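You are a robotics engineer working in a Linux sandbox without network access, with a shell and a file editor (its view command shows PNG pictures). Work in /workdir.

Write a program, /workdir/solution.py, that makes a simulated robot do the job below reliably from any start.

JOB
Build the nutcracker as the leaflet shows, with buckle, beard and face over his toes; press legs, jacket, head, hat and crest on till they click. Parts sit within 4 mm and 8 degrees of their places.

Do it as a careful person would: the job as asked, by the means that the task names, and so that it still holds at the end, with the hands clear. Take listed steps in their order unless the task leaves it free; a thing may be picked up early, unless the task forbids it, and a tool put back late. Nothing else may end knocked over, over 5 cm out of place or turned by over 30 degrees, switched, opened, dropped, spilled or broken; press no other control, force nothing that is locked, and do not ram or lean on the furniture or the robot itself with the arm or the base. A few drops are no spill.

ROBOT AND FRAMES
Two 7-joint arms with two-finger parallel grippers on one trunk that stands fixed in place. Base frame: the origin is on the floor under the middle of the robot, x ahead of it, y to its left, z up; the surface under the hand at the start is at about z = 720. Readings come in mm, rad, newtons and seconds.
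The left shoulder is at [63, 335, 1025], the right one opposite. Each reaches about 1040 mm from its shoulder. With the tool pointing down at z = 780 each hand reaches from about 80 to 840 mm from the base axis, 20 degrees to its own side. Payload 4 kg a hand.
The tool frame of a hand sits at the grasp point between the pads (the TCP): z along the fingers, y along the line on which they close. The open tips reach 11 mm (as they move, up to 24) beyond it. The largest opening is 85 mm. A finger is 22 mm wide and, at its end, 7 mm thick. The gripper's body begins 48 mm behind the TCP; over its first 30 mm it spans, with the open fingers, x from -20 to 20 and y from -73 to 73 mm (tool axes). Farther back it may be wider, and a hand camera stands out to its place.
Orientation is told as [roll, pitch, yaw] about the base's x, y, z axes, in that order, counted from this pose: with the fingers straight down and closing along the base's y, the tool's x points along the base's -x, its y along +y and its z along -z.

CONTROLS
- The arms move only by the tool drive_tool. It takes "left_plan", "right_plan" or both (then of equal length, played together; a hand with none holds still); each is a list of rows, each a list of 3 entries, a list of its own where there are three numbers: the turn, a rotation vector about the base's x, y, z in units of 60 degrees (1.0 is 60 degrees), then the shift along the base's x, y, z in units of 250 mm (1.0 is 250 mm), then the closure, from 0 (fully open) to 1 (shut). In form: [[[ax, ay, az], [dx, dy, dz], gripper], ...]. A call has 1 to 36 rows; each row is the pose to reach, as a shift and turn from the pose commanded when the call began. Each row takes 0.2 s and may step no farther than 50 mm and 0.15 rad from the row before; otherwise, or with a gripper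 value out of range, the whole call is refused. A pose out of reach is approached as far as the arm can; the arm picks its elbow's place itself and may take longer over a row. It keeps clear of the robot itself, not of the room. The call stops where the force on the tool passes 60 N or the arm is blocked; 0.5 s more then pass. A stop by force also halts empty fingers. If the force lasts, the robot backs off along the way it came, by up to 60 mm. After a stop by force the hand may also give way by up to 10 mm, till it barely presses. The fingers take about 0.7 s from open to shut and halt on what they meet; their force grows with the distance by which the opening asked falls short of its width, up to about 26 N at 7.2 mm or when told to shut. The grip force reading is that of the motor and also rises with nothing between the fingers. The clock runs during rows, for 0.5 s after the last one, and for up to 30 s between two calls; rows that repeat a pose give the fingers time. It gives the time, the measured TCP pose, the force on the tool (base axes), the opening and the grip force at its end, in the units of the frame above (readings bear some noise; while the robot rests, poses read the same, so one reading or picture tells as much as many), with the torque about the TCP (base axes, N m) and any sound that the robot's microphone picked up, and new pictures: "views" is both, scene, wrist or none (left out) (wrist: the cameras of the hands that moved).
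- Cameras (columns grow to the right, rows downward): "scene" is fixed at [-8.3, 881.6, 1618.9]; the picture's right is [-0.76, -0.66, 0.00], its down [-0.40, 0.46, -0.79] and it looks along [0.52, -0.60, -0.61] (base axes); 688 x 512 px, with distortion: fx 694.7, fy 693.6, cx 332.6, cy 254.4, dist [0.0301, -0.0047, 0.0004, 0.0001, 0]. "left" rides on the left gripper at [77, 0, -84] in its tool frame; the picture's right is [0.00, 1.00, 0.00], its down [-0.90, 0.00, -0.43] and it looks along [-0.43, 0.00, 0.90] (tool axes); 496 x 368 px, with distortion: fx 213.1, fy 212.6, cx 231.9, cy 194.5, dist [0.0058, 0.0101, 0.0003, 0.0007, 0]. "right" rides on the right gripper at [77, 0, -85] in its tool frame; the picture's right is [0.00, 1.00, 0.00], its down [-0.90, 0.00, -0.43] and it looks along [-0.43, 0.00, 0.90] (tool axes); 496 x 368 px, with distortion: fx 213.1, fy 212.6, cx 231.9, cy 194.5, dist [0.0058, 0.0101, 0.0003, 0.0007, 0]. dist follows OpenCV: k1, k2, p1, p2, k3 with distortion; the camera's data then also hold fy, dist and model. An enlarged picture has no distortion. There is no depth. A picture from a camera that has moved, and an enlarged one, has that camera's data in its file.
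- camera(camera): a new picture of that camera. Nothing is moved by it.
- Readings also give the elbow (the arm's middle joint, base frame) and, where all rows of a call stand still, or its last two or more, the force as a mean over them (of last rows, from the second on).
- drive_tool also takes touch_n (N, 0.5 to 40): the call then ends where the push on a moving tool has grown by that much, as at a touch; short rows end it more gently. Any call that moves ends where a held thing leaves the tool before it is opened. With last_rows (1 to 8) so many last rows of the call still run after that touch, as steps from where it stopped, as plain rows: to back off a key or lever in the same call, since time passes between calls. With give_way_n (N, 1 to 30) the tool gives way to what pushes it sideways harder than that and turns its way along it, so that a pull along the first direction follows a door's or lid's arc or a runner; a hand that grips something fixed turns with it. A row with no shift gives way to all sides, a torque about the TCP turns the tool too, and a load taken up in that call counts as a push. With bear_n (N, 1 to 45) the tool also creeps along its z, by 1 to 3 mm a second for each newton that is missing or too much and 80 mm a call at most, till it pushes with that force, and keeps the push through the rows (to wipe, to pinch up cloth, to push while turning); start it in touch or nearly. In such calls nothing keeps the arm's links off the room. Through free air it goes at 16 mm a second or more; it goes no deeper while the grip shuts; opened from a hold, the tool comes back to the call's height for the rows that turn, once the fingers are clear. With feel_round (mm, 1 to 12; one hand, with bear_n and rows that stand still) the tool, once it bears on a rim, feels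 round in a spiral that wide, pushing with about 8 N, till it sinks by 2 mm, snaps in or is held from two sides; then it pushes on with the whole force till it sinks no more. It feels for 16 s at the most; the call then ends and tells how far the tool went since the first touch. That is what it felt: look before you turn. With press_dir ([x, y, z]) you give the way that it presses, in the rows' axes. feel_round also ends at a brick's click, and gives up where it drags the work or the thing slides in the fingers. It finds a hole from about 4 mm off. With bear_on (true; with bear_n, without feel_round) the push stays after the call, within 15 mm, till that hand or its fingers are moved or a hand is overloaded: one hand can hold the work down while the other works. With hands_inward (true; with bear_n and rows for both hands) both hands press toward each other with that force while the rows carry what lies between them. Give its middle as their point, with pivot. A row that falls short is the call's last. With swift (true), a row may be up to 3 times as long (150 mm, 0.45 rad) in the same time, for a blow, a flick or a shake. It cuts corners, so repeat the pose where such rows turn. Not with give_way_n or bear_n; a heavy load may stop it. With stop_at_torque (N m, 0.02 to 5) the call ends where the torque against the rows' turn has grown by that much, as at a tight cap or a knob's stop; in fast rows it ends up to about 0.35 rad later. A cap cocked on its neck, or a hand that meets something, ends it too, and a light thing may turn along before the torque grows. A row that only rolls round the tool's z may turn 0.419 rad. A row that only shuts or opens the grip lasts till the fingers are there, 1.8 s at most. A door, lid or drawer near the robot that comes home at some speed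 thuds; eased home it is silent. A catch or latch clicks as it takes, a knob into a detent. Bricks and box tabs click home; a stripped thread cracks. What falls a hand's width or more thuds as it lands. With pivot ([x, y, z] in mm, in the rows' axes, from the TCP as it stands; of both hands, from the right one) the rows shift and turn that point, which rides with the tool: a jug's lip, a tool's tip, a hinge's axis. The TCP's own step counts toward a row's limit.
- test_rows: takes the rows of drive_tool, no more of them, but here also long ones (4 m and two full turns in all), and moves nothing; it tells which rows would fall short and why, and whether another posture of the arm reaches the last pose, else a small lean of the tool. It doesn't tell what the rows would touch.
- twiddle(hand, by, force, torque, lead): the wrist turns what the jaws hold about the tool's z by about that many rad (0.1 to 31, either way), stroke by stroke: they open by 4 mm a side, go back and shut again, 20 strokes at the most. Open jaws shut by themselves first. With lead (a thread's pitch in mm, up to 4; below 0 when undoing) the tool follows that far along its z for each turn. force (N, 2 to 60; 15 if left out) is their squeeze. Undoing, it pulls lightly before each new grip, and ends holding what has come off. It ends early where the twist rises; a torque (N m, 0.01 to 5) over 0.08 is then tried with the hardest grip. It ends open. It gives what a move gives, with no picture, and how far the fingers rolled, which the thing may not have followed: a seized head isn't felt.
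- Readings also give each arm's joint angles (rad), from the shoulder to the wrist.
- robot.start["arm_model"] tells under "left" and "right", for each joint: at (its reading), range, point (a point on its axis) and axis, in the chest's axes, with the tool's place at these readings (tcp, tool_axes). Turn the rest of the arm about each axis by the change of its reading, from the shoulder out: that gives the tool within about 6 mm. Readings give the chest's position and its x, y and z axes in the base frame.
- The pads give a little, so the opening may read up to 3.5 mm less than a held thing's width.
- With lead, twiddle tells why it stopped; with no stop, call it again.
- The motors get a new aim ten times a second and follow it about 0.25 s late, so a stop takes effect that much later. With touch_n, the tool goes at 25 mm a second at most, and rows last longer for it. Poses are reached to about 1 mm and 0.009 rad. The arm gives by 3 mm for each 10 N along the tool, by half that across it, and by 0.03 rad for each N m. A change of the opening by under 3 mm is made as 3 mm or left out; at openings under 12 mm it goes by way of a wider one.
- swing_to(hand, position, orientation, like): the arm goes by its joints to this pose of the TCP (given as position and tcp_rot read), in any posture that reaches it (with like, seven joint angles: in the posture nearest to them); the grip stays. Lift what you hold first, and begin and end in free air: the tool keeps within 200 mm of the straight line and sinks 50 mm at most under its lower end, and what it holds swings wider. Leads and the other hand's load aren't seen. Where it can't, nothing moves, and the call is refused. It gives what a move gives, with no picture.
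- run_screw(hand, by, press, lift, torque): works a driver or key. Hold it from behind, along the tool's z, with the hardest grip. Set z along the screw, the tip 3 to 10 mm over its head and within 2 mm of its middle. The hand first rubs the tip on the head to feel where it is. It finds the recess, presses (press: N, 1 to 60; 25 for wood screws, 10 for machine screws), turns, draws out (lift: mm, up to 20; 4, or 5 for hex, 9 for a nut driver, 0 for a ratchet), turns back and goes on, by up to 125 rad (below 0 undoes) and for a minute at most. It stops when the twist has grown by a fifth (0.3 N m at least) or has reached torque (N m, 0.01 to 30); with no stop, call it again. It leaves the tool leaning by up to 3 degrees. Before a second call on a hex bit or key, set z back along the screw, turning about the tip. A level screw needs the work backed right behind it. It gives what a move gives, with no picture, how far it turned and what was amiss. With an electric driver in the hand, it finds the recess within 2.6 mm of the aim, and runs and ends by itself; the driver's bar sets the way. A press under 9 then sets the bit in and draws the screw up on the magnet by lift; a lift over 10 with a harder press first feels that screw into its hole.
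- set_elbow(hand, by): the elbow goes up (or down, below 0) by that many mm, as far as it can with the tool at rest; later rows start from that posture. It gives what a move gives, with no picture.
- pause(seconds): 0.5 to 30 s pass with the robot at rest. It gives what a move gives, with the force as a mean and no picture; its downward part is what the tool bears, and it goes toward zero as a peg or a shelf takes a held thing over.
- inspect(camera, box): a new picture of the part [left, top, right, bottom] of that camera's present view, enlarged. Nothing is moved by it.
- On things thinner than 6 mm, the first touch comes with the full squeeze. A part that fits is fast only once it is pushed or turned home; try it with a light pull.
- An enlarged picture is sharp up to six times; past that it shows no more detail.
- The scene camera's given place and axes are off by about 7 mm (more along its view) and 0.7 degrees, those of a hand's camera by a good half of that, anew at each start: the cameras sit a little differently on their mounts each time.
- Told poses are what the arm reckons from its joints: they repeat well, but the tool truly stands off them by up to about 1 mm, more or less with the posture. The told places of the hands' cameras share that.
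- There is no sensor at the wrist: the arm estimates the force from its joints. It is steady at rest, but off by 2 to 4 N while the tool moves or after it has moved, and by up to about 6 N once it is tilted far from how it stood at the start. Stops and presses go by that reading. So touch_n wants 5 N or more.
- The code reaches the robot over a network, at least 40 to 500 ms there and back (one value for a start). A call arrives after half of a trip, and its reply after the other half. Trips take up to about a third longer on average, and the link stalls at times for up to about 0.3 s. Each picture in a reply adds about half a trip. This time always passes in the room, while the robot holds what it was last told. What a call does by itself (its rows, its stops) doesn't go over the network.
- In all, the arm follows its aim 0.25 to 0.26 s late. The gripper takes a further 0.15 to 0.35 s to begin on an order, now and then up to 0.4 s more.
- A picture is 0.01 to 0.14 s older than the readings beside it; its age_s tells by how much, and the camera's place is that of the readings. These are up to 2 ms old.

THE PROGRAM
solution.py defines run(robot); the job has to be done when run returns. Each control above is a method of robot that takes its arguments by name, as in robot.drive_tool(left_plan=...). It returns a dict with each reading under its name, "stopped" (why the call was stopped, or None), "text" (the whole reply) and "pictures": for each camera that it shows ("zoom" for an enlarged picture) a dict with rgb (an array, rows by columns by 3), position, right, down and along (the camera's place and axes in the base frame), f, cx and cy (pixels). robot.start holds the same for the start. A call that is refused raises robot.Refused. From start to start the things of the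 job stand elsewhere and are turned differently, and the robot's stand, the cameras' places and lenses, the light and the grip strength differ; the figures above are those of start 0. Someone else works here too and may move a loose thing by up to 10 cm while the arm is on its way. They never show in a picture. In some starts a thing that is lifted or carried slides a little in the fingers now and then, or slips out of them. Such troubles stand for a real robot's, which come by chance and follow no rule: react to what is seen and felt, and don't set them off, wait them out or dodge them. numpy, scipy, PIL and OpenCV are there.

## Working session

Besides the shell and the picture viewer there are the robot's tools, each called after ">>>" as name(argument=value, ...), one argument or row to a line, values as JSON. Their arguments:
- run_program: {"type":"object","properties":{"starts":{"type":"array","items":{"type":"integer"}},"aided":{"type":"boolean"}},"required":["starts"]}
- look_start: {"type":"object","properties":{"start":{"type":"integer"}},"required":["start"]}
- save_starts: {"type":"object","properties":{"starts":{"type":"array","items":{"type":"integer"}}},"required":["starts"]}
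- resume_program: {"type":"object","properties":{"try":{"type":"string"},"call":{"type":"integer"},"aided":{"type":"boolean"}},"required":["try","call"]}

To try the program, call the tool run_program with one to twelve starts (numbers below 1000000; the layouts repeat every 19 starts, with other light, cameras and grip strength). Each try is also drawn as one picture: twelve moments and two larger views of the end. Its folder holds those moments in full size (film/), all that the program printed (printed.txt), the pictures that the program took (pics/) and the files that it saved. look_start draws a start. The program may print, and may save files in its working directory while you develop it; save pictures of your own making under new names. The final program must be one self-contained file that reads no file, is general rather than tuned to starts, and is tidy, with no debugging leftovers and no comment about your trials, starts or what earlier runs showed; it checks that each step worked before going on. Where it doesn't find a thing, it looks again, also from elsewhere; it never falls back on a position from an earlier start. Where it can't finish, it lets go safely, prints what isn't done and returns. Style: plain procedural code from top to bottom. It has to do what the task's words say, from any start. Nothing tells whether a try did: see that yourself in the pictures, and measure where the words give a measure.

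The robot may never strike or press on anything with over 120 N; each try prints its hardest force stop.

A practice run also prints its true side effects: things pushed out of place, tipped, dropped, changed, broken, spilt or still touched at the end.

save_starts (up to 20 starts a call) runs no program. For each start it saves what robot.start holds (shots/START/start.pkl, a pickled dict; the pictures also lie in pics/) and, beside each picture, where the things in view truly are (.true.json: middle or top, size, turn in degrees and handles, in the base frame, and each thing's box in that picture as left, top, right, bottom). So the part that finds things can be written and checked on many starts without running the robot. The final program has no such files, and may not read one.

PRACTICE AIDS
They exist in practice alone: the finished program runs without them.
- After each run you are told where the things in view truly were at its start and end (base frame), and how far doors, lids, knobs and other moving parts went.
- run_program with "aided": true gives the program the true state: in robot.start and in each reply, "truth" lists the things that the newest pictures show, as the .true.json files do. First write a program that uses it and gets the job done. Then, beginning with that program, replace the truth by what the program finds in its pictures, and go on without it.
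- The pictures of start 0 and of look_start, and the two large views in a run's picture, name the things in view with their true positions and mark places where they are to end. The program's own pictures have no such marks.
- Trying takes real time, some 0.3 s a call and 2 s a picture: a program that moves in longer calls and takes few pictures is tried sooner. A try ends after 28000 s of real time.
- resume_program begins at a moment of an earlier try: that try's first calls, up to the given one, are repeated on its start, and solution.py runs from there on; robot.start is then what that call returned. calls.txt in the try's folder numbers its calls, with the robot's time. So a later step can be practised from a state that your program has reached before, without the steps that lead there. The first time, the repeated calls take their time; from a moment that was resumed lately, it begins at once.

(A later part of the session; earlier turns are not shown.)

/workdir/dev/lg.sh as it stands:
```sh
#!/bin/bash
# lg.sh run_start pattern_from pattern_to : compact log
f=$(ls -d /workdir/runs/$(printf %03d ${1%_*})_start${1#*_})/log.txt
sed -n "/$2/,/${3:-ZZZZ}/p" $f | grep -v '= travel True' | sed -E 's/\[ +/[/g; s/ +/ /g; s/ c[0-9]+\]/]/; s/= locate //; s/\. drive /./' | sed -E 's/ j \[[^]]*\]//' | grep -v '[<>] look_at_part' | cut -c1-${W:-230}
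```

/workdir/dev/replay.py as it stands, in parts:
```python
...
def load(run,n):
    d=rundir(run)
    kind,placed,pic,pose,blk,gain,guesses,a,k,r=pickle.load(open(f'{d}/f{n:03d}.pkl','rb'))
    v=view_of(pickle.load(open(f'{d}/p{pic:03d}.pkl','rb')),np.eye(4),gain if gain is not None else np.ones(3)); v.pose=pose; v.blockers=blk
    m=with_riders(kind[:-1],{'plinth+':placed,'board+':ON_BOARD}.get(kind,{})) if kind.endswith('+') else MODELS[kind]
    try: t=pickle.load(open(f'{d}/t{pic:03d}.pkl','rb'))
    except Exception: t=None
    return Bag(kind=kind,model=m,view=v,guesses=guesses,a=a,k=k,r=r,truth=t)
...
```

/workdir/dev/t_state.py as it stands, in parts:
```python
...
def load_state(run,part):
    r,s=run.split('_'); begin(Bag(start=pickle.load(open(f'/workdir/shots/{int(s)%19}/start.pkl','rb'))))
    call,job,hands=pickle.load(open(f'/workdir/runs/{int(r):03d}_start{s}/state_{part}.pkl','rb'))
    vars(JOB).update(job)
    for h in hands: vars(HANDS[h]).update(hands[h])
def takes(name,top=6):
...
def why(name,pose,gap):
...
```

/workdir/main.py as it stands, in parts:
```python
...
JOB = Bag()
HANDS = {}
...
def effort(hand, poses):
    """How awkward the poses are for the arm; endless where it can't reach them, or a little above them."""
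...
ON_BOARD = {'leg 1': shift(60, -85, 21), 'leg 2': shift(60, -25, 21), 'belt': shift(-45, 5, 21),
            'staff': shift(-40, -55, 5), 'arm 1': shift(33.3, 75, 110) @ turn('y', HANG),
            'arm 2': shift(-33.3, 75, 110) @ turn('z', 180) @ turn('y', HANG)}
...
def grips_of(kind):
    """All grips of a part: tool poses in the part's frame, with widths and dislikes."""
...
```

```bash
cd /workdir && cat src/c_arm.py; cat dev/t_state.py
```

```text
# ---------------------------------------------------------------- what the program knows

JOB = Bag()
HANDS = {}
DOWN = frame(np.diag([-1.0, 1.0, -1.0]))
UPPER_ARM, FOREARM, WRIST_TO_TCP = 420.8, 314.4, 309.5


class GiveUp(Exception):
    pass


def begin(robot):
    vars(JOB).update(robot=robot, reply=robot.start, table=720.0, poses={}, placed={}, shunned=[], grips={}, top=None,
                     fallen=set(), cramped=False, clicked=False)
    for name, side in (('left', 1), ('right', -1)):
        picture = robot.start['pictures'][name]
        hand = HANDS[name] = Bag(name=name, side=side, shoulder=np.array([61, 333 * side, 1025.0]), opening=85.0,
                                 eye_error=np.eye(4), gain=np.array([1.04, 1, 0.95]), load=None, hold=None)
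        hand.lens = view_of(picture, hand.eye_error, hand.gain)
        hand.mount = inverse(tool(hand)) @ hand.lens.told


def kind_of(name):
    return name.split()[0]


def model_of(name):
    return MODELS[kind_of(name)]


def reading(hand, what):
    return np.array(JOB.reply[f'{hand.name}_{what}'], float)


def tool(hand):
    return frame(Rot.from_euler('xyz', reading(hand, 'tcp_rot')).as_matrix(), reading(hand, 'position')) @ DOWN


def riders_of(name):
    """The parts that sit on the plinth or still on the board, with their places there."""
    if name != 'board':
        return JOB.placed if name == 'plinth' else {}
    return {part: seat for part, seat in ON_BOARD.items()
            if part not in JOB.poses or apart(JOB.poses[part], JOB.poses['board'] @ seat)[0] < 15}


def set_pose(name, pose):
    """Notes where a thing is; what sits on it goes with it."""
    riders = riders_of(name)
    JOB.poses[name] = pose if name in STEPS else levelled(pose)
    JOB.poses.update({part: JOB.poses[name] @ place for part, place in riders.items()})


# ---------------------------------------------------------------- reach and clearance

def tip(gap):
    """How far the finger tips stand beyond the TCP at this opening."""
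    return np.sqrt(57.15 ** 2 - (gap / 2 - 5) ** 2) - 32.1


def hand_boxes(gap):
    """The hand as boxes (x from, to, y from, to, z from, to) in the tool frame, each mirrored in y."""
    g, t = gap / 2, tip(gap)
    wide = max(g + 36, 70)
    knuckle = -47 - 11 * ramp(gap, 66, 35)
    return np.array([[-11, 11, g, g + 7.5, t - 38, t], [-8, 8, g, g + 14, t - 40, t - 6],
                     [-20, 20, 0.6 * g, g + 35, -60, t - 39], [-20, 20, -wide, wide, -90, knuckle],
                     [-20, 20, -min(g + 46, wide), min(g + 46, wide), -70, -47],
                     [-27, 27, -39, 39, -230, -88], [-38, 38, -27, 27, -230, -99], [-54, -29, -18, 18, -120, -82],
                     [37, 98, -14, 14, -124, -81], [0, 80, -47, 47, -172, -137], [-52, 52, -52, 52, -360, -230]])


def load_boxes(name):
    return np.array([np.c_[rings.min((0, 1)), rings.max((0, 1))].ravel()
                     for colour, rings in SHAPES[kind_of(name)] if colour != 'hole'])


def box_distance(poses, boxes, points, mirror=True):
    """For each pose, the least distance from its boxes to the points (below 0 where they overlap)."""
    middles, halves = np.float32(boxes[:, ::2] + boxes[:, 1::2]) / 2, np.float32(boxes[:, 1::2] - boxes[:, ::2]) / 2
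    low, high = (middles - halves).min(0) - 40, (middles + halves).max(0) + 40
    out = np.full(len(poses), 40.0)
    for i, pose in enumerate(np.float32(poses)):
        local = pose[:3, :3].T @ points.T - (pose[:3, 3] @ pose[:3, :3])[:, None]
        if mirror:
            local[1] = np.abs(local[1])
        local = local[:, ((local > low[:, None]) & (local < high[:, None])).all(0)]
        if local.size:
            out[i] = min(40, (np.abs(local - middles[:, :, None]) - halves[:, :, None]).max(1).min())
    return out


def above_table(poses, boxes):
    """How far the lowest corner of the boxes stands above the table."""
    up = poses[..., 2, :3].copy()
    up[..., 1] = -np.abs(up[..., 1])
    lowest = np.minimum(up[..., None, :] * boxes[..., ::2], up[..., None, :] * boxes[..., 1::2]).sum(-1).min(-1)
    return poses[..., 2, 3] + lowest - JOB.table


def obstacles(without=None):
    """Points on everything that stands on the table."""
    clouds = [np.array([[0, 0, 0]])]
    for name, pose in JOB.poses.items():
        if name != without:
            model = model_of(name)
            every = max(1, round((4.5 / SPACING.get(kind_of(name), 2)) ** 2))
            clouds.append(apply(pose, np.vstack([model.skin[::every], model.edge[model.sharp][::3]])))
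    points = np.vstack(clouds)
    points = np.float32(points[np.abs(points[:, 2] - JOB.table) > 0.5])
    return Bag(points=points, tree=cKDTree(points))


def posture(hand, poses):
    """The arm with its elbow up: wrist and elbow, stretch, wrist bend, the forearm's roll and the whole roll."""
    fingers = poses[..., :3, 2]
    wrist = poses[..., :3, 3] - WRIST_TO_TCP * fingers
    stretch, out = norm(wrist - hand.shoulder), unit(wrist - hand.shoulder)
    along = np.clip((UPPER_ARM ** 2 - FOREARM ** 2 + stretch ** 2) / (2 * stretch), 0, UPPER_ARM - 0.5)[..., None]
    hinge = unit(np.cross(UP, out))
    lift = np.sqrt(UPPER_ARM ** 2 - along ** 2) * np.cross(out, hinge)
    forearm = unit(wrist - hand.shoulder - along * out - lift)
    across = np.cross(hinge, forearm)
    cosine = np.sum(forearm * fingers, -1)
    closing = poses[..., :3, 1]
    closing = closing - (np.sum(closing * forearm, -1) / (1.0001 + cosine))[..., None] * (forearm + fingers)
    return Bag(wrist=wrist, hub=hand.shoulder + along * out, lift=lift, hinge=hinge, stretch=stretch,
               bend=np.arccos(cosine.clip(-1, 1)),
               roll=np.arctan2(np.sum(fingers * hinge, -1), np.sum(fingers * across, -1)),
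               twist=np.arctan2(np.sum(closing * across, -1), -np.sum(closing * hinge, -1)))


def in_reach(arm):
    return (arm.stretch > 290) & (arm.stretch < 733.5) & (arm.bend < 1.95)


def wrap(angle):
    return (angle + np.pi) % (2 * np.pi) - np.pi


def effort(hand, poses):
    """How awkward the poses are for the arm; endless where it can't reach them, or a little above them."""
    arm = posture(hand, poses)
    raised = norm(arm.wrist + 30 * UP - hand.shoulder)
    cost = (1.2 * ramp(raised, 660, 730) ** 2 + ramp(arm.bend, 1.6, 1.95) + 0.3 * ramp(arm.bend, 0.4, 0.1)
            + 0.5 * ramp(np.abs(wrap(arm.twist - arm.roll)), 2.2, np.pi) + 0.5 * ramp(np.abs(arm.roll), 1.2, 2.2)
            + 0.4 * np.arccos(-poses[..., 2, 2].clip(-1, 1)) ** 2 + ramp(arm.hub[..., 2] + arm.lift[..., 2], 1425, 1445))
    failures = sum((np.sum(poses[..., :3, :3] * pose[:3, :3], (-1, -2)) > 2.8) & (norm(poses[..., :3, 3] - pose[:3, 3]) < 45)
                   for shunned_hand, pose in JOB.shunned if shunned_hand is hand)
    fair = in_reach(arm) & (raised < 733) & (poses[..., 2, 2] < 0.2) & (hand.side * arm.wrist[..., 1] > -180)
    return np.where(fair & (failures < 3), cost + 2 * failures, np.inf)


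def clearance(hand, poses, gap, cloud, loaded=False):
    """The least room around the hand, its forearm and, if loaded, what it holds."""
    boxes = hand_boxes(gap)
    room = np.minimum(box_distance(poses, boxes, cloud.points), above_table(poses, boxes))
    if loaded:
        room = np.minimum(room, box_distance(poses @ hand.hold, load_boxes(hand.load), cloud.points, mirror=False))
        corners = apply(hand.hold, model_of(hand.load).corners)
        room = np.minimum(room, (poses[:, 2, :3] @ corners.T).min(1) + poses[:, 2, 3] - JOB.table)
    arm = posture(hand, poses)
    sideways = norm(arm.lift)[:, None] * arm.hinge
    elbows = np.array([arm.hub + arm.lift * np.cos(a) + sideways * np.sin(a) for a in (-0.9, 0, 0.9)])
    spots = np.array([arm.wrist + (elbows - arm.wrist) * share for share in (0.2, 0.45, 0.7, 1)])
    return np.minimum(room, cloud.tree.query(spots, distance_upper_bound=100)[0].min((0, 1)) - 55)


# ---------------------------------------------------------------- moving

def between(start, end, turns=0, step=20, angle=0.12):
    """Poses from after start up to end: a straight shift, the shortest swing and a roll with extra whole turns."""
    axis = np.cross(start[:3, 2], end[:3, 2])
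    swing = unit(axis) * np.arctan2(norm(axis), start[:3, 2] @ end[:3, 2])
    roll = rotvec((spin(swing) @ start[:3, :3]).T @ end[:3, :3])[2] + 2 * np.pi * turns
    way = end[:3, 3] - start[:3, 3]
    count = int(np.ceil(max(norm(way) / step, np.hypot(norm(swing), roll) / angle, 1)))
    shares = np.arange(1, count + 1)[:, None] / count
    poses = np.tile(np.eye(4), (count, 1, 1))
    poses[:, :3, :3] = spin(shares * swing) @ start[:3, :3] @ spin(shares * roll * UP)
    poses[:, :3, 3] = start[:3, 3] + shares * way
    return poses


def rows_of(hand, start, poses):
    """The poses as rows; a turn goes on counting past half a circle."""
    rows, before = [], np.zeros(3)
    for pose in poses:
        short = rotvec(pose[:3, :3] @ start[:3, :3].T)
        before = min(short, short - 2 * np.pi * unit(short), key=lambda vector: norm(vector - before))
        rows.append([(before / np.radians(60)).tolist(), ((pose[:3, 3] - start[:3, 3]) / 250).tolist(),
                     float(np.clip(1 - hand.opening / 85, 0, 1))])
    return {f'{hand.name}_plan': rows}


def drive(hand, poses, **options):
    """Plays the poses as rows. Tells whether all were reached with no stop."""
    start, poses = tool(hand), list(poses)
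    while poses:
        count = next((i for i, pose in enumerate(poses) if i == 36 or apart(start, pose)[1] > 150), len(poses))
        JOB.reply = JOB.robot.drive_tool(**rows_of(hand, start, poses[:count]), **options)
        JOB.clicked |= 'snap' in JOB.reply['text']
        if JOB.reply['stopped'] or 'as far as the arm can' in JOB.reply['text']:
            return False
        start, poses = poses[count - 1], poses[count:]
    return True


def slide(hand, pose, step=20, **options):
    """A short straight move."""
    return drive(hand, [*between(tool(hand), pose, step=step, angle=0.08), pose], **options)


def settle(hand, pose, point=np.zeros(3)):
    """Nudges the hand until this point of the tool frame stands where the pose has it."""
    for share in (1, 0.7, 0.7, 0.7):
        now = tool(hand)
        miss = apply(pose, point) - apply(now, point)
        if apart(now, pose)[1] > 0.8:
            slide(hand, pose)
        elif norm(miss * [1, 1, 0.5]) > 0.8:
            slide(hand, shift(miss * share) @ now)


def fingers(hand, opening):
    hand.opening = opening
    drive(hand, [tool(hand)])
    return float(reading(hand, 'finger_gap'))


def reachable(hand, poses):
    """Asks the robot whether the arm can follow these poses from where it stands."""
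    picked = np.unique(np.linspace(0, len(poses) - 1, min(len(poses), 36)).round().astype(int))
    try:
        return 'every row is in reach' in JOB.robot.test_rows(**rows_of(hand, tool(hand), np.array(poses)[picked]))['text']
    except JOB.robot.Refused:
        return False


def ways_out(hand, pose, room, margin, wanted):
    """About so many chains of straight moves from this pose into the open, with no less room on the way than there."""
    home = unit((hand.shoulder - pose[:3, 3]) * [1, 1, 0])
    usual = [UP, UP + 0.5 * home, -pose[:3, 2], UP + 1.5 * home, 0.2 * UP + home]
    around = [apply(turn('z', heading), home) + rise * UP for heading in range(0, 360, 30) for rise in (0.1, 1)]
    chain, reached, roots = [pose], [], []
    found = [chain] if room(pose[None])[0] >= margin else []
    for _ in range(5):
        least = min(room(chain[-1][None])[0] - 1, margin)
        for directions in (usual, around):
            for direction in unit(np.array(directions)):
                poses = np.array([shift(direction * far) @ chain[-1] for far in np.r_[7, 15:330:15]])
                rooms = np.full(len(poses), -np.inf)
                for part in np.split(np.arange(len(poses)), [2, 8]):
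                    rooms[part] = np.where(in_reach(posture(hand, poses[part])), room(poses[part]), -np.inf)
                    if rooms[part].min() < least:
                        break
                good = np.cumprod(rooms >= least) > 0
                found += [chain + [out] for out in poses[good & (rooms >= margin)][::3]]
                reached += [(chain + [out], spare) for out, spare in zip(poses[good], rooms[good])]
            if len(found) >= wanted:
                return found
        if not reached:
            break
        roots.append(chain[-1][:3, 3])
        chain = max(reached, key=lambda end: 20 * min(end[1], margin) + norm(end[0][-1][:3, 3] - roots).min())[0]
    return found


def routes(hand, goal):
    """Yields clear routes to the goal, the shortest first: the poses out of the start's surroundings, the extra
    turns on the way across, and the poses into the goal's."""
    start, cloud = tool(hand), obstacles(hand.load)
    gap = max(hand.opening, reading(hand, 'finger_gap'))
    joints = reading(hand, 'joint angles')
    rolled = hand.side * (joints[6] + joints[4])

    def room(poses):
        return clearance(hand, poses, gap, cloud, hand.load is not None)

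    def length(chains):
        places = np.array([pose[:3, 3] for pose in chains[0] + chains[1]])
        off_table = 340 * ramp(places[:, 0], 570, 400).max() if hand.load else 0
        return norm(np.diff(places, axis=0)).sum() + off_table

    if room(goal[None])[0] < -2.5:
        return
    twists = [np.unwrap(np.r_[rolled, posture(hand, between(start, goal, turns)).twist])[-1] for turns in (0, -1, 1)]
    roll = np.clip(posture(hand, goal).roll, -1.6, 1.6)
    windings = sorted((abs(twist - roll) - 0.5 * (turns == 0), turns) for twist, turns in zip(twists, (0, -1, 1)))
    for margin, wanted in ((22, 8), (10, 8), (8, 150)):
        outs, ins = [ways_out(hand, pose, room, margin, wanted) for pose in (start, goal)]
        pairs = sorted(product(outs[::1 + len(outs) // 80], [chain[::-1] for chain in ins[::1 + len(ins) // 80]]), key=length)
        for _, turns in windings[:2]:
            given = 0
            for out, into in pairs[:20] + pairs[20::1 + len(pairs) // (100 + wanted)]:
                poses = between(out[-1], into[0], turns)
                if (in_reach(posture(hand, poses)).all() and room(poses[2::5]).min(initial=40) >= margin
                        and room(poses).min() >= margin):
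                    yield out, turns, into
                    given += 1
                    if given == 2:
                        break


def along(stops, step, angle, turns=0):
    """Poses that lead through the stops, with a halt at each."""
    return [pose for start, end in zip(stops, stops[1:]) if turns or max(apart(start, end)) > 0.01
            for pose in [*between(start, end, turns, step, angle), end]]


def travel(hand, goal, then=()):
    """Goes to the goal by a clear route, provided that the arm can go on from there through the poses in then."""
    other = HANDS['left' if hand.name == 'right' else 'right']
    mine, theirs = [other.side * np.r_[pose[1, 3], posture(hand, pose).wrist[1]] for pose in (goal, tool(other))]
    if theirs.min() - mine.max() < 400 and apart(tool(other), park_pose(other))[0] > 30:
        park(other)
    for out, turns, into in routes(hand, goal):
        across = [out[-1], into[0]]
        if reachable(hand, along(out, 40, 0.2) + along(across, 40, 0.2, turns) + along(into, 40, 0.2) + [goal, *then]):
            speed = (45, 0.14) if hand.load else (75, 0.3)
            poses = along(out, 30, 0.12) + along(across, *speed, turns) + along(into, 30, 0.12)
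            return drive(hand, poses + [goal], swift=hand.load is None)
    return False


def park_pose(hand):
    return shift(430, 600 * hand.side, 1000) @ turn('y', -5) @ turn('z', 180) @ DOWN


def tangled(hand):
    """Whether the arm has wound itself into a posture that hems it in."""
    joints = reading(hand, 'joint angles')
    return abs(joints[0]) > 2 or joints[1] < 0 or abs(joints[2]) > 1.8 or abs(joints[4]) > 2 or joints[5] < 0


def park(hand):
    """Takes the hand out of the other's way, and untangles its arm."""
    pose = park_pose(hand)
    if travel(hand, pose) and not tangled(hand):
        return
    if apart(tool(hand), pose)[0] > 100 and not travel(hand, frame(tool(hand)[:3, :3], pose[:3, 3])):
        raise GiveUp(f'the {hand.name} arm finds no way back')
    angles = Rot.from_matrix((pose @ DOWN)[:3, :3]).as_euler('xyz')
    with suppress(JOB.robot.Refused):
        JOB.reply = JOB.robot.swing_to(hand=hand.name, position=pose[:3, 3].tolist(), orientation=angles.tolist(),
                                       like=[-0.7, 0.3, 0, 1.7, 0, 1.1, 0.7])


def within_reach(hand, pose):
    """The pose, drawn toward the shoulder as far as the arm needs."""
    arm = posture(hand, pose)
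    return shift(unit((hand.shoulder - arm.wrist) * [1, 1, 0]) * max(0, arm.stretch - 720) * 1.15) @ pose
import sys,pickle,time,warnings; warnings.simplefilter('ignore'); sys.path.insert(0,'/workdir'); sys.path.insert(0,'/workdir/dev')
import main as M
from main import *
SPARE=14
np.set_printoptions(precision=1,suppress=True,linewidth=200)
def load_state(run,part):
    r,s=run.split('_'); begin(Bag(start=pickle.load(open(f'/workdir/shots/{int(s)%19}/start.pkl','rb'))))
    call,job,hands=pickle.load(open(f'/workdir/runs/{int(r):03d}_start{s}/state_{part}.pkl','rb'))
    vars(JOB).update(job)
    for h in hands: vars(HANDS[h]).update(hands[h])
def takes(name,top=6):
    g=grips_of(kind_of(name)); cloud=obstacles(name); rows=[]
    for hand in HANDS.values():
        for st in turned_copies(name,JOB.poses[name]):
            P=st@g.pose; e=effort(hand,P)
            for i in np.flatnonzero(np.isfinite(e)):
                if above_table(P[i],hand_boxes(g.width[i]))<1.3: continue
                room=min(clearance(hand,np.array([P[i],shift(25*UP)@P[i]]),g.width[i],cloud).min(),clearance(hand,np.array([P[i]@shift(0,0,-f) for f in (0,30,60)]),min(85,g.width[i]+SPARE),cloud).min())
                rb=min(box_distance(np.array([P[i]@shift(0,0,-f) for f in (0,30,60)]+[shift(25*UP)@P[i]]),hand_boxes(min(85,g.width[i]+SPARE)),cloud.points))
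                rows.append((rb,room,hand.name,g.width[i],g.dislike[i],g.lean[i],e[i],posture(hand,P[i]).stretch,P[i][:3,2],P[i][:3,1]))
    rows.sort(key=lambda r:-r[0]); print(name,len(g.pose),'grips',len(rows),'reachable',sum(r[1]>1 for r in rows),'free')
    for r in rows[:top]: print('  box %.1f room %.1f %s w%.0f dis%.1f lean%d eff%.1f str%.0f'%r[:8],(r[8]*100).round(),(r[9]*100).round())
def why(name,pose,gap):
    out=[]
    for other in JOB.poses:
        if other==name: continue
        pts=np.float32(apply(JOB.poses[other],model_of(other).skin))
        for k,b in enumerate(hand_boxes(gap)):
            d=box_distance(pose[None],b[None],pts)[0]
            if d<9: out.append(f'{other}/b{k}:{d:.1f}')
    return out
```

```bash
cd /workdir && W=190 dev/lg.sh 30_6 'fit_part staff' | head -60; cat > /tmp/a.py <<'E'
exec(open('/workdir/dev/t_state.py').read())
load_state('30_9','belt')
for n,p in JOB.poses.items(): print(n,p[:3,3],np.degrees(np.arctan2(p[1,0],p[0,0])).round(), p[2,2].round(2))
JOB.cramped=True
takes('belt',8)
E
python3 /tmp/a.py; W=190 dev/lg.sh 30_9 'fit_part belt' | head -30
```

```text
[359 t637] > fit_part staff
[359 t637] = plan staff left w8.8 lean0 tilt 76 at [627.3 533.8 794. ] goal 8 end [686. 89.6 728.1][0. 0. -126.4]
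[359 t637] > take staff
[361 t637] .l 8 [591.5 585.8 810. ] F [-1.6 -0.3 1.5] gap 23.2 
[362 t663] f140 p124 board q0.82 e0.91 c0.59 n3 [685.9 466.6 720.1][0.2 -0.2 -100.3] ERR [0.7 -0.2 -0.2] yaw -0 tilt 0/0
[363 t663] f141 p125 staff q0.90 e0.87 c0.93 n3 [640.5 512.9 724.9][0.2 1.8 134.4] ERR [0.8 -0.9 0.4] yaw 0 tilt 2/0
[364 t663] .l 16 {'touch_n': 10} [627. 533.1 793.7] F [-2.3 -1.2 3.9] gap 23.2 
[365 t669] f142 p126 staff q0.87 e0.83 c0.95 n3 [640.7 512.8 724.3][-0. 1.6 130. ] ERR [1.1 -1.3 -0.2] yaw -0 tilt 2/0
[366 t669] .l 1 [626.9 533.2 793.9] F [-2.6 -1.5 4. ] gap 8.7 
[367 t671] .l 6 [627.3 533.4 821.7] F [-2.2 -1.8 4.2] gap 8.7 
[367 t673] = look_at_load True hold [61.6 -0.2 -37.3]zyz[179.8 75.9 -179.9]
[367 t673] = plan staff left w8.7 lean0 tilt 76 at [673.4 72.6 797. ] goal 8 end [686. 89.6 728.1][0. 0. -126.4]
[367 t673] > put_on left staff
[367 t673] > park right
[369 t673] .r 12 [429.3 -599.9 1000. ] F [-1. 0.4 1.6] gap 33.1 
[369 t678] = travel False left
[369 t678] = plan staff left w8.7 lean0 tilt 76 at [673.4 72.6 797. ] goal 8 end [686. 89.6 728.1][0. 0. -126.4]
[369 t678] > put_on left staff
[369 t678] = travel False left
[369 t678] = plan staff left w8.7 lean0 tilt 76 at [673.4 72.6 797. ] goal 8 end [686. 89.6 728.1][0. 0. -126.4]
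[369 t678] > put_on left staff
[369 t678] = travel False left
[369 t678] = plan None
[369 t678] = plan staff left w8.7 lean0 tilt 76 at [673.4 72.6 797. ] goal 8 end [686. 89.6 728.1][0. 0. -126.4]
[369 t678] > put_on left staff
[369 t678] = travel False left
[369 t678] = plan staff left w8.7 lean0 tilt 76 at [673.4 72.6 797. ] goal 8 end [686. 89.6 728.1][0. 0. -126.4]
[369 t678] > put_on left staff
[369 t678] = travel False left
[369 t678] = plan staff left w8.7 lean0 tilt 76 at [673.4 72.6 797. ] goal 8 end [686. 89.6 728.1][0. 0. -126.4]
[369 t678] > put_on left staff
[369 t678] = travel False left
[369 t678] = plan None
[369 t678] = plan staff left w8.7 lean0 tilt 76 at [673.4 72.6 797. ] goal 8 end [686. 89.6 728.1][0. 0. -126.4]
[369 t678] > put_on left staff
[369 t678] = travel False left
[369 t678] = plan staff left w8.7 lean0 tilt 76 at [673.4 72.6 797. ] goal 8 end [686. 89.6 728.1][0. 0. -126.4]
[369 t678] > put_on left staff
[369 t678] = travel False left
[369 t678] = plan staff left w8.7 lean0 tilt 76 at [673.4 72.6 797. ] goal 8 end [686. 89.6 728.1][0. 0. -126.4]
[369 t678] > put_on left staff
[369 t678] = travel False left
[369 t678] = plan None
[369 t678] = plan staff left w8.7 lean0 tilt 76 at [673.4 72.6 797. ] goal 8 end [686. 89.6 728.1][0. 0. -126.4]
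[369 t678] > put_on left staff
[369 t678] = travel False left
[369 t678] = plan staff left w8.7 lean0 tilt 76 at [673.4 72.6 797. ] goal 8 end [686. 89.6 728.1][0. 0. -126.4]
[369 t678] > put_on left staff
[369 t678] = travel False left
[369 t678] = plan staff left w8.7 lean0 tilt 76 at [673.4 72.6 797. ] goal 8 end [686. 89.6 728.1][0. 0. -126.4]
[369 t678] > put_on left staff
[369 t678] = travel False left
[369 t678] = plan None
[369 t678] = plan staff left w8.7 lean0 tilt 76 at [673.4 72.6 797. ] goal 8 end [686. 89.6 728.1][0. 0. -126.4]
[369 t678] > put_on left staff
[369 t678] = travel False left
[369 t678] = plan staff left w8.7 lean0 tilt 76 at [673.4 72.6 797. ] goal 8 end [686. 89.6 728.1][0. 0. -126.4]
[369 t678] > put_on left staff
[369 t678] = travel False left
[369 t678] = plan staff left w8.7 lean0 tilt 76 at [673.4 72.6 797. ] goal 8 end [686. 89.6 728.1][0. 0. -126.4]
leaflet [603.9 531.  723.5] -98.0 1.0
board [701.4 390.9 720.6] -98.0 1.0
leg 1 [661.   76.7 744.3] 5.0 1.0
leg 2 [632.1  74.3 744.3] 5.0 1.0
belt [712.6 434.8 741.6] -98.0 1.0
staff [652.5 438.1 725.6] -98.0 1.0
arm 1 [771.1 347.5 830.6] -98.0 1.0
arm 2 [780.3 413.5 830.6] 82.0 1.0
plinth [646.5  75.5 720.3] 5.0 1.0
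hat [ 698.  -144.   720.3] -1.0 1.0
jacket [ 735.4 -342.1  745.4] 99.0 0.05
skirt [646.5  75.5 812.3] 5.0 1.0
head [849.6 -32.8 755.3] 32.0 -0.29
crest [ 643.6 -254.5  728.7] 9.0 0.07
belt 2260 grips 857 reachable 0 free
  box -14.6 room -14.6 left w52 dis0.0 lean0 eff1.7 str732 [-25.  34. -91.] [-80. -60.   0.]
  box -16.9 room -16.9 left w52 dis3.1 lean0 eff1.5 str412 [ 88. -12. -45.] [-14. -99.   0.]
  box -17.0 room -17.0 left w52 dis2.0 lean0 eff1.7 str732 [-25.  34. -91.] [80. 60.  0.]
  box -17.1 room -16.8 left w52 dis2.8 lean0 eff1.5 str411 [ 88. -12. -45.] [-14. -99.   0.]
  box -17.2 room -17.2 left w52 dis3.8 lean0 eff1.5 str409 [ 88. -12. -45.] [-14. -99.   0.]
  box -17.3 room -16.2 left w52 dis3.1 lean0 eff1.5 str411 [ 88. -12. -45.] [-14. -99.   0.]
  box -17.4 room -16.7 left w52 dis1.1 lean0 eff0.8 str429 [ 76. -11. -64.] [14. 99.  0.]
  box -17.4 room -16.7 left w52 dis3.1 lean0 eff1.2 str429 [ 76. -11. -64.] [-14. -99.   0.]
[149 t280] > fit_part belt
[149 t280] = plan None
[149 t280] = plan None
Stopped: no grip takes the belt to its place. Not done: belt, jacket, arm 1, arm 2, head, hat, crest, staff.
[149 t280] > park left
[151 t280] .l 3 [430.4 600. 999.8] F [1.9 -0.5 0.3] gap 38.7 
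[151 t300] > park right
[153 t300] .r 12 [429.9 -600.2 1000.6] F [-0.6 -0.5 -2.2] gap 32.0 
```

```bash
cd /workdir && cat > /tmp/a.py <<'E'
exec(open('/workdir/dev/t_state.py').read())
load_state('30_9','belt')
print({k:v[:3,3] for k,v in ON_BOARD.items()})
g=grips_of('belt'); 
P=JOB.poses['belt']@g.pose
for i in np.flatnonzero((np.abs(P[:,2,2]+1)<1e-3)&(g.dislike<0.01))[:14]:
    print(P[i][:3,3],P[i][:3,1], why('belt',P[i],66), effort(HANDS['left'],P[i]))
E
python3 /tmp/a.py; W=200 dev/lg.sh 30_9 '' 'fit_part leg 1' | head -40; python3 - <<'E'
import json
for t in json.load(open('/workdir/shots/9/pics/000_scene.true.json')): print(t if isinstance(t,str) else {k:v for k,v in t.items() if k!='box'})
E
```

```text
{'leg 1': array([ 60., -85.,  21.]), 'leg 2': array([ 60., -25.,  21.]), 'belt': array([-45.,   5.,  21.]), 'staff': array([-40., -55.,   5.]), 'arm 1': array([ 33.3,  75. , 110. ]), 'arm 2': array([-33.3,  75. , 110. ])}
[712.6 434.8 754.7] [0.8 0.6 0. ] ['leaflet/b2:3.3', 'leaflet/b3:-5.4', 'leaflet/b4:0.9', 'leaflet/b5:-26.4', 'leaflet/b6:-26.9', 'leaflet/b8:-13.2', 'leaflet/b9:-17.4', 'leaflet/b10:-3.7', 'board/b0:-3.7', 'board/b1:1.8', 'board/b7:6.8', 'staff/b5:3.7', 'staff/b9:-4.1', 'arm 2/b7:5.9'] 0.0023831985937321316
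[712.6 434.8 754.7] [0.6 0.8 0. ] ['leaflet/b3:2.0', 'leaflet/b4:6.2', 'leaflet/b5:-26.8', 'leaflet/b6:-26.9', 'leaflet/b8:-13.4', 'leaflet/b9:-17.4', 'leaflet/b10:-3.7', 'board/b0:-3.7', 'board/b1:1.9', 'board/b7:8.4', 'staff/b6:3.5', 'staff/b9:-4.9', 'arm 2/b7:2.5'] 0.06843862601498459
[712.6 434.8 754.7] [0.4 0.9 0. ] ['leaflet/b5:-26.2', 'leaflet/b6:-27.0', 'leaflet/b8:-10.5', 'leaflet/b9:-16.9', 'leaflet/b10:-3.7', 'board/b0:-3.3', 'board/b1:1.9', 'staff/b8:-0.5', 'staff/b9:-4.9', 'arm 2/b7:2.3'] 0.20745729921334322
[712.6 434.8 754.7] [0.1 1.  0. ] ['leaflet/b5:-26.3', 'leaflet/b6:-26.7', 'leaflet/b8:-10.0', 'leaflet/b9:-15.4', 'leaflet/b10:-3.7', 'board/b0:-3.2', 'board/b1:1.8', 'board/b7:8.4', 'staff/b8:-13.9', 'staff/b9:-4.9', 'arm 2/b7:5.1'] 0.3464711388790061
[712.6 434.8 754.7] [-0.1  1.   0. ] ['leaflet/b3:8.2', 'leaflet/b5:-26.5', 'leaflet/b6:-26.5', 'leaflet/b8:-9.2', 'leaflet/b9:-16.7', 'leaflet/b10:-3.7', 'board/b0:-2.9', 'board/b1:1.9', 'staff/b8:-10.1', 'staff/b9:-4.9', 'arm 2/b7:2.6'] 0.48548713086546014
[712.6 434.8 754.7] [-0.4  0.9  0. ] ['leaflet/b3:0.3', 'leaflet/b4:5.9', 'leaflet/b5:-26.7', 'leaflet/b6:-26.6', 'leaflet/b8:-12.4', 'leaflet/b9:-16.7', 'leaflet/b10:-3.7', 'board/b0:-3.5', 'board/b1:1.9', 'board/b2:5.5', 'board/b3:4.7', 'board/b4:4.7', 'staff/b6:7.5', 'staff/b8:3.8', 'staff/b9:-4.9', 'arm 2/b7:5.3'] 0.38025165434419417
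[712.6 434.8 754.7] [-0.6  0.8  0. ] ['leaflet/b2:5.5', 'leaflet/b3:-6.2', 'leaflet/b4:1.5', 'leaflet/b5:-26.9', 'leaflet/b6:-26.4', 'leaflet/b8:-12.8', 'leaflet/b9:-16.7', 'leaflet/b10:-3.7', 'board/b0:-3.5', 'board/b1:1.8', 'board/b2:-2.4', 'board/b3:-2.9', 'board/b4:-2.8', 'staff/b6:4.0', 'staff/b9:-4.9', 'arm 2/b2:5.6', 'arm 2/b3:1.0', 'arm 2/b4:5.2'] 0.2412313089375864
[712.6 434.8 754.7] [-0.8 -0.6  0. ] ['leaflet/b2:3.3', 'leaflet/b3:-5.4', 'leaflet/b4:0.9', 'leaflet/b5:-26.4', 'leaflet/b6:-26.9', 'leaflet/b7:-6.8', 'leaflet/b9:-14.3', 'leaflet/b10:-3.7', 'board/b0:-3.7', 'board/b1:1.8', 'board/b8:5.6', 'staff/b5:3.7', 'arm 1/b8:-2.0', 'arm 2/b8:7.0'] 0.0023831985937321316
[712.6 434.8 754.7] [-0.6 -0.8  0. ] ['leaflet/b3:2.0', 'leaflet/b4:6.2', 'leaflet/b5:-26.8', 'leaflet/b6:-26.9', 'leaflet/b7:-11.0', 'leaflet/b9:-8.3', 'leaflet/b10:-3.7', 'board/b0:-3.7', 'board/b1:1.9', 'board/b8:5.6', 'staff/b6:3.5', 'staff/b7:8.1', 'arm 1/b8:-0.7', 'arm 2/b8:-2.0'] 0.002375939660161335
[712.6 434.8 754.7] [-0.4 -0.9  0. ] ['leaflet/b5:-26.2', 'leaflet/b6:-27.0', 'leaflet/b7:-11.6', 'leaflet/b9:-4.0', 'leaflet/b10:-3.7', 'board/b0:-3.3', 'board/b1:1.9', 'board/b8:5.6', 'staff/b7:-2.2', 'arm 2/b8:-2.0'] 0.0023744439396009296
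[712.6 434.8 754.7] [-0.1 -1.   0. ] ['leaflet/b5:-26.3', 'leaflet/b6:-26.7', 'leaflet/b7:-12.0', 'leaflet/b9:2.4', 'leaflet/b10:-3.7', 'board/b0:-3.2', 'board/b1:1.8', 'board/b8:5.6', 'staff/b7:-0.9', 'arm 2/b8:-1.2'] 0.0023718410384429363
[712.6 434.8 754.7] [ 0.1 -1.   0. ] ['leaflet/b3:8.2', 'leaflet/b5:-26.5', 'leaflet/b6:-26.5', 'leaflet/b7:-11.7', 'leaflet/b9:-3.8', 'leaflet/b10:-3.7', 'board/b0:-2.9', 'board/b1:1.9', 'staff/b7:-1.6', 'arm 2/b8:-0.4'] 0.0023762977380004046
[712.6 434.8 754.7] [ 0.4 -0.9  0. ] ['leaflet/b3:0.3', 'leaflet/b4:5.9', 'leaflet/b5:-26.7', 'leaflet/b6:-26.6', 'leaflet/b7:-9.6', 'leaflet/b9:-8.2', 'leaflet/b10:-3.7', 'board/b0:-3.5', 'board/b1:1.9', 'board/b2:5.5', 'board/b3:4.7', 'board/b4:4.7', 'staff/b6:7.5', 'staff/b7:0.9'] 0.0023755556004387422
[712.6 434.8 754.7] [ 0.6 -0.8  0. ] ['leaflet/b2:5.5', 'leaflet/b3:-6.2', 'leaflet/b4:1.5', 'leaflet/b5:-26.9', 'leaflet/b6:-26.4', 'leaflet/b7:-7.4', 'leaflet/b9:-10.2', 'leaflet/b10:-3.7', 'board/b0:-3.5', 'board/b1:1.8', 'board/b2:-2.4', 'board/b3:-2.9', 'board/b4:-2.8', 'staff/b6:4.0', 'arm 2/b2:5.6', 'arm 2/b3:1.0', 'arm 2/b4:5.2'] 0.0023725695959267603
time_s
thingssed: -e expression #1, char 0: no previous regular expression
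```

```bash
cd /workdir && grep -n "leaflet" src/*.py | cut -c1-220; python3 - <<'E'
import json
for t in json.load(open('/workdir/shots/9/pics/000_scene.true.json'))['things']: print({k:v for k,v in t.items() if k!='box'})
E
W=200 dev/lg.sh 30_9 't' 'fit_part leg 1' | head -40
```

```text
src/a_shapes.py:93:    'leaflet': [squared('white', (210, 1.5, 0, 1.5), (210, 1.5, 265, 154.5)),
src/a_shapes.py:198:SPACING = {'leaflet': 12, 'board': 5, 'plinth': 3, 'crest': 1.3, 'tip': 1}
src/d_look.py:71:    if kind == 'leaflet':
src/f_steps.py:3:# ---------------------------------------------------------------- the steps of the leaflet
src/f_steps.py:320:    survey(['leaflet', 'board', 'plinth'])
src/f_steps.py:322:    survey(['leaflet', 'board', *LOOSE])
{'name': 'nutcracker plinth', 'centre': [646.0, 75.0, 738.0], 'size': [130.0, 94.0, 37.0], 'yaw': 4.0, 'tilt': 0, 'foot_top_z': [720.0, 757.0]}
{'name': 'coat skirt', 'centre': [798.0, -258.0, 746.0], 'size': [57.0, 57.0, 51.0], 'yaw': 172.0, 'tilt': 0, 'foot_top_z': [720.0, 771.0]}
{'name': 'buckled belt', 'centre': [710.0, 435.0, 746.0], 'size': [52.0, 55.0, 11.0], 'yaw': -98.0, 'tilt': 0, 'foot_top_z': [741.0, 752.0]}
{'name': 'sleeved arm', 'centre': [770.0, 349.0, 795.0], 'size': [38.0, 22.0, 83.0], 'yaw': -98.0, 'tilt': 3, 'foot_top_z': [753.0, 838.0]}
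{'name': 'sleeved arm', 'centre': [779.0, 412.0, 795.0], 'size': [38.0, 22.0, 83.0], 'yaw': 82.0, 'tilt': 3, 'foot_top_z': [753.0, 838.0]}
{'name': 'parade staff', 'centre': [651.0, 438.0, 810.0], 'size': [18.0, 18.0, 171.0], 'yaw': -98.0, 'tilt': 0, 'foot_top_z': [725.0, 896.0]}
{'name': 'booted leg', 'centre': [608.0, 343.0, 780.0], 'size': [26.0, 26.0, 79.0], 'yaw': -98.0, 'tilt': 0, 'foot_top_z': [741.0, 820.0]}
{'name': 'booted leg', 'centre': [667.0, 335.0, 780.0], 'size': [26.0, 26.0, 79.0], 'yaw': -98.0, 'tilt': 0, 'foot_top_z': [741.0, 820.0]}
{'name': 'braided jacket', 'centre': [703.0, -365.0, 747.0], 'size': [56.0, 75.0, 77.0], 'yaw': 94.0, 'tilt': 86, 'foot_top_z': [714.0, 780.0]}
{'name': 'painted head', 'centre': [587.0, -158.0, 746.0], 'size': [48.0, 55.0, 53.0], 'yaw': 113.0, 'tilt': 0, 'foot_top_z': [720.0, 773.0]}
{'name': 'tall hat', 'centre': [697.0, -144.0, 744.0], 'size': [56.0, 56.0, 49.0], 'yaw': 170.0, 'tilt': 0, 'foot_top_z': [720.0, 769.0]}
{'name': 'hat crest', 'centre': [643.0, -240.0, 729.0], 'size': [19.0, 19.0, 28.0], 'yaw': -90.0, 'tilt': 88, 'foot_top_z': [719.0, 739.0]}
{'name': 'nutcracker parts board', 'centre': [700.0, 391.0, 775.0], 'size': [170.0, 230.0, 110.0], 'yaw': -98.0, 'tilt': 0, 'foot_top_z': [720.0, 830.0]}
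[0 t0] > park right
[2 t0] .r 9 [420. -499.9 1005.7] F [-1.8 0.7 -0.5] gap 85.1 
[3 t4] .r 4 [429.8 -600.4 1000.8] F [-0.2 0.2 -1.6] gap 85.1 
[5 t6] .l 9 [548.4 305.8 1032.8] F [0.8 -1.1 0.6] gap 85.1 
[6 t10] .l 4 [574.9 299.6 1025.1] F [2.3 0.7 -1.1] gap 85.1 
[9 t12] .r 7 [574.8 -298.9 1024.7] F [0. 1.7 -1.4] gap 85.1 
[10 t15] > find leaflet
[11 t15] f1 p3 leaflet+ q0.51 e0.36 c0.89 n1 [760.4 -117.3 721.9][0.5 0.3 -50.3] ERR [-29.9 -86.9 2.3] yaw 40 tilt 1/0
[12 t15] f2 p4 leaflet+ q0.72 e0.71 c0.73 n1 [602. 531. 724.6][-0.3 2.4 -98.1] ERR [-166.6 481.9 3.5] yaw -8 tilt 2/0
[13 t15] f3 p5 leaflet+ q0.45 e0.31 c0.80 n1 [594.1 278.6 719.1][0.9 -0.2 -85.8] ERR [-175.7 256. 0. ] yaw 4 tilt 1/0
[14 t15] f4 p6 leaflet+ q0.41 e0.28 c0.73 n1 [591.7 347.7 717.3][-0.2 -0.5 -83.8] ERR [-176.1 329.3 -3.5] yaw 6 tilt 1/0
[14 t15] < find True
[14 t15] > find board
[15 t15] f5 p7 board+ q0.81 e0.87 c0.73 n1 [699.9 391.1 718.7][-0.3 0.3 -98.1] ERR [0.2 -0.3 -1.6] yaw -0 tilt 0/0
[15 t15] < find True
[15 t15] > find plinth
[16 t15] f6 p8 plinth+ q0.82 e0.73 c0.96 n73 [647.4 75.3 720.7][0.4 -0.1 4.2] ERR [1.3 0.2 1.2] yaw 0 tilt 0/0
[17 t15] f7 p9 plinth+ q0.84 e0.80 c0.90 n73 [644.5 76.5 720.2][-0.3 0.2 4.3] ERR [-1.4 1.6 0.7] yaw 0 tilt 0/0
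[17 t15] < find True
[17 t15] > calibrate right
[17 t15] > park left
[19 t15] .l 7 [430.2 600.6 999.8] F [0.2 -1.2 0. ] gap 85.1 
[20 t34] . swing l 0 {'hand': 'left', 'position': [430.0, 600.0, 1000.0], 'orientation': [0.0, 0.0872664625997166, 3.141592653589793], 'like': [-0.7, 0.3, 0, 1.7, 0, 1.1, 0.7]} [430. 599.7 999.5] F [0
[22 t41] .r 7 [605.4 46.6 886.9] F [-0.3 1.1 -1.1] gap 85.1 
[23 t44] f8 p10 plinth q0.80 e0.78 c0.83 n3 [647.7 74. 722.3][0.9 -0.2 4.3] ERR [1.7 -1.3 2.8] yaw 0 tilt 1/0
[23 t44] = solve_eye 1 res 0.05 eye [0.4 -0.3 1.7] [-0.09, 0.49, 0.09] plinth [647.1 71.7 720.1][0. 0. 4.4]
[25 t44] .r 9 [625.2 48.7 853.4] F [-0.6 1.4 -1.7] gap 85.1 
[26 t48] .r 4 [629.7 49.3 845.4] F [1.7 0.9 -2. ] gap 85.1 
[27 t50] f9 p11 plinth q0.83 e0.83 c0.84 n3 [647.6 79. 721.1][0.5 -0.5 4.5] ERR [1.4 3.8 1.6] yaw 0 tilt 1/0
[27 t50] = solve_eye 2 res 0.09 eye [-2. 0.2 2.5] [0.07, 0.21, -0.12] plinth [647.4 75.4 720.1][0. 0. 4.5]
[29 t50] .r 8 [582.3 100.2 889.9] F [-0.1 2. -2.2] gap 85.1 
[30 t53] f10 p12 plinth q0.81 e0.79 c0.84 n3 [648. 74.3 718.5][-0.9 -0.2 4.6] ERR [1.9 -0.4 -1. ] yaw 1 tilt 1/0
[30 t53] = solve_eye 3 res 0.13 eye [-2.1 0.6 2.2] [0.13, 0.23, -0.06] plinth [647.4 75.4 720.2][0. 0. 4.5]
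[32 t53] .r 9 [629.7 62. 850.2] F [1.1 1.8 -1.3] gap 85.1 
[33 t57] .r 5 [645.3 49.7 837. ] F [-3. 1.5 -2.3] gap 85.1 
[34 t59] f11 p13 plinth q0.91 e0.88 c0.96 n3 [647.1 75.2 720.2][0. 0.2 4.5] ERR [1.1 0.2 0.7] yaw 1 tilt 0/0
[34 t59] = solve_eye 4 res 0.12 eye [-2.6 0.8 2.2] [0.16, 0.38, -0.34] plinth [647.3 75.3 720.3][0. 0. 4.8]
[36 t59] .r 9 [641.8 20.3 861.1] F [0.8 1.9 -3.3] gap 85.1 
[37 t64] .r 3 [641.3 17.2 863. ] F [-1.5 0.5 -2.5] gap 85.1 
[38 t65] f12 p14 plinth q0.76 e0.77 c0.75 n3 [647.6 75.3 720.7][-0.3 -1.6 4.5] ERR [1. 0.4 1.2] yaw 0 tilt 2/0
```

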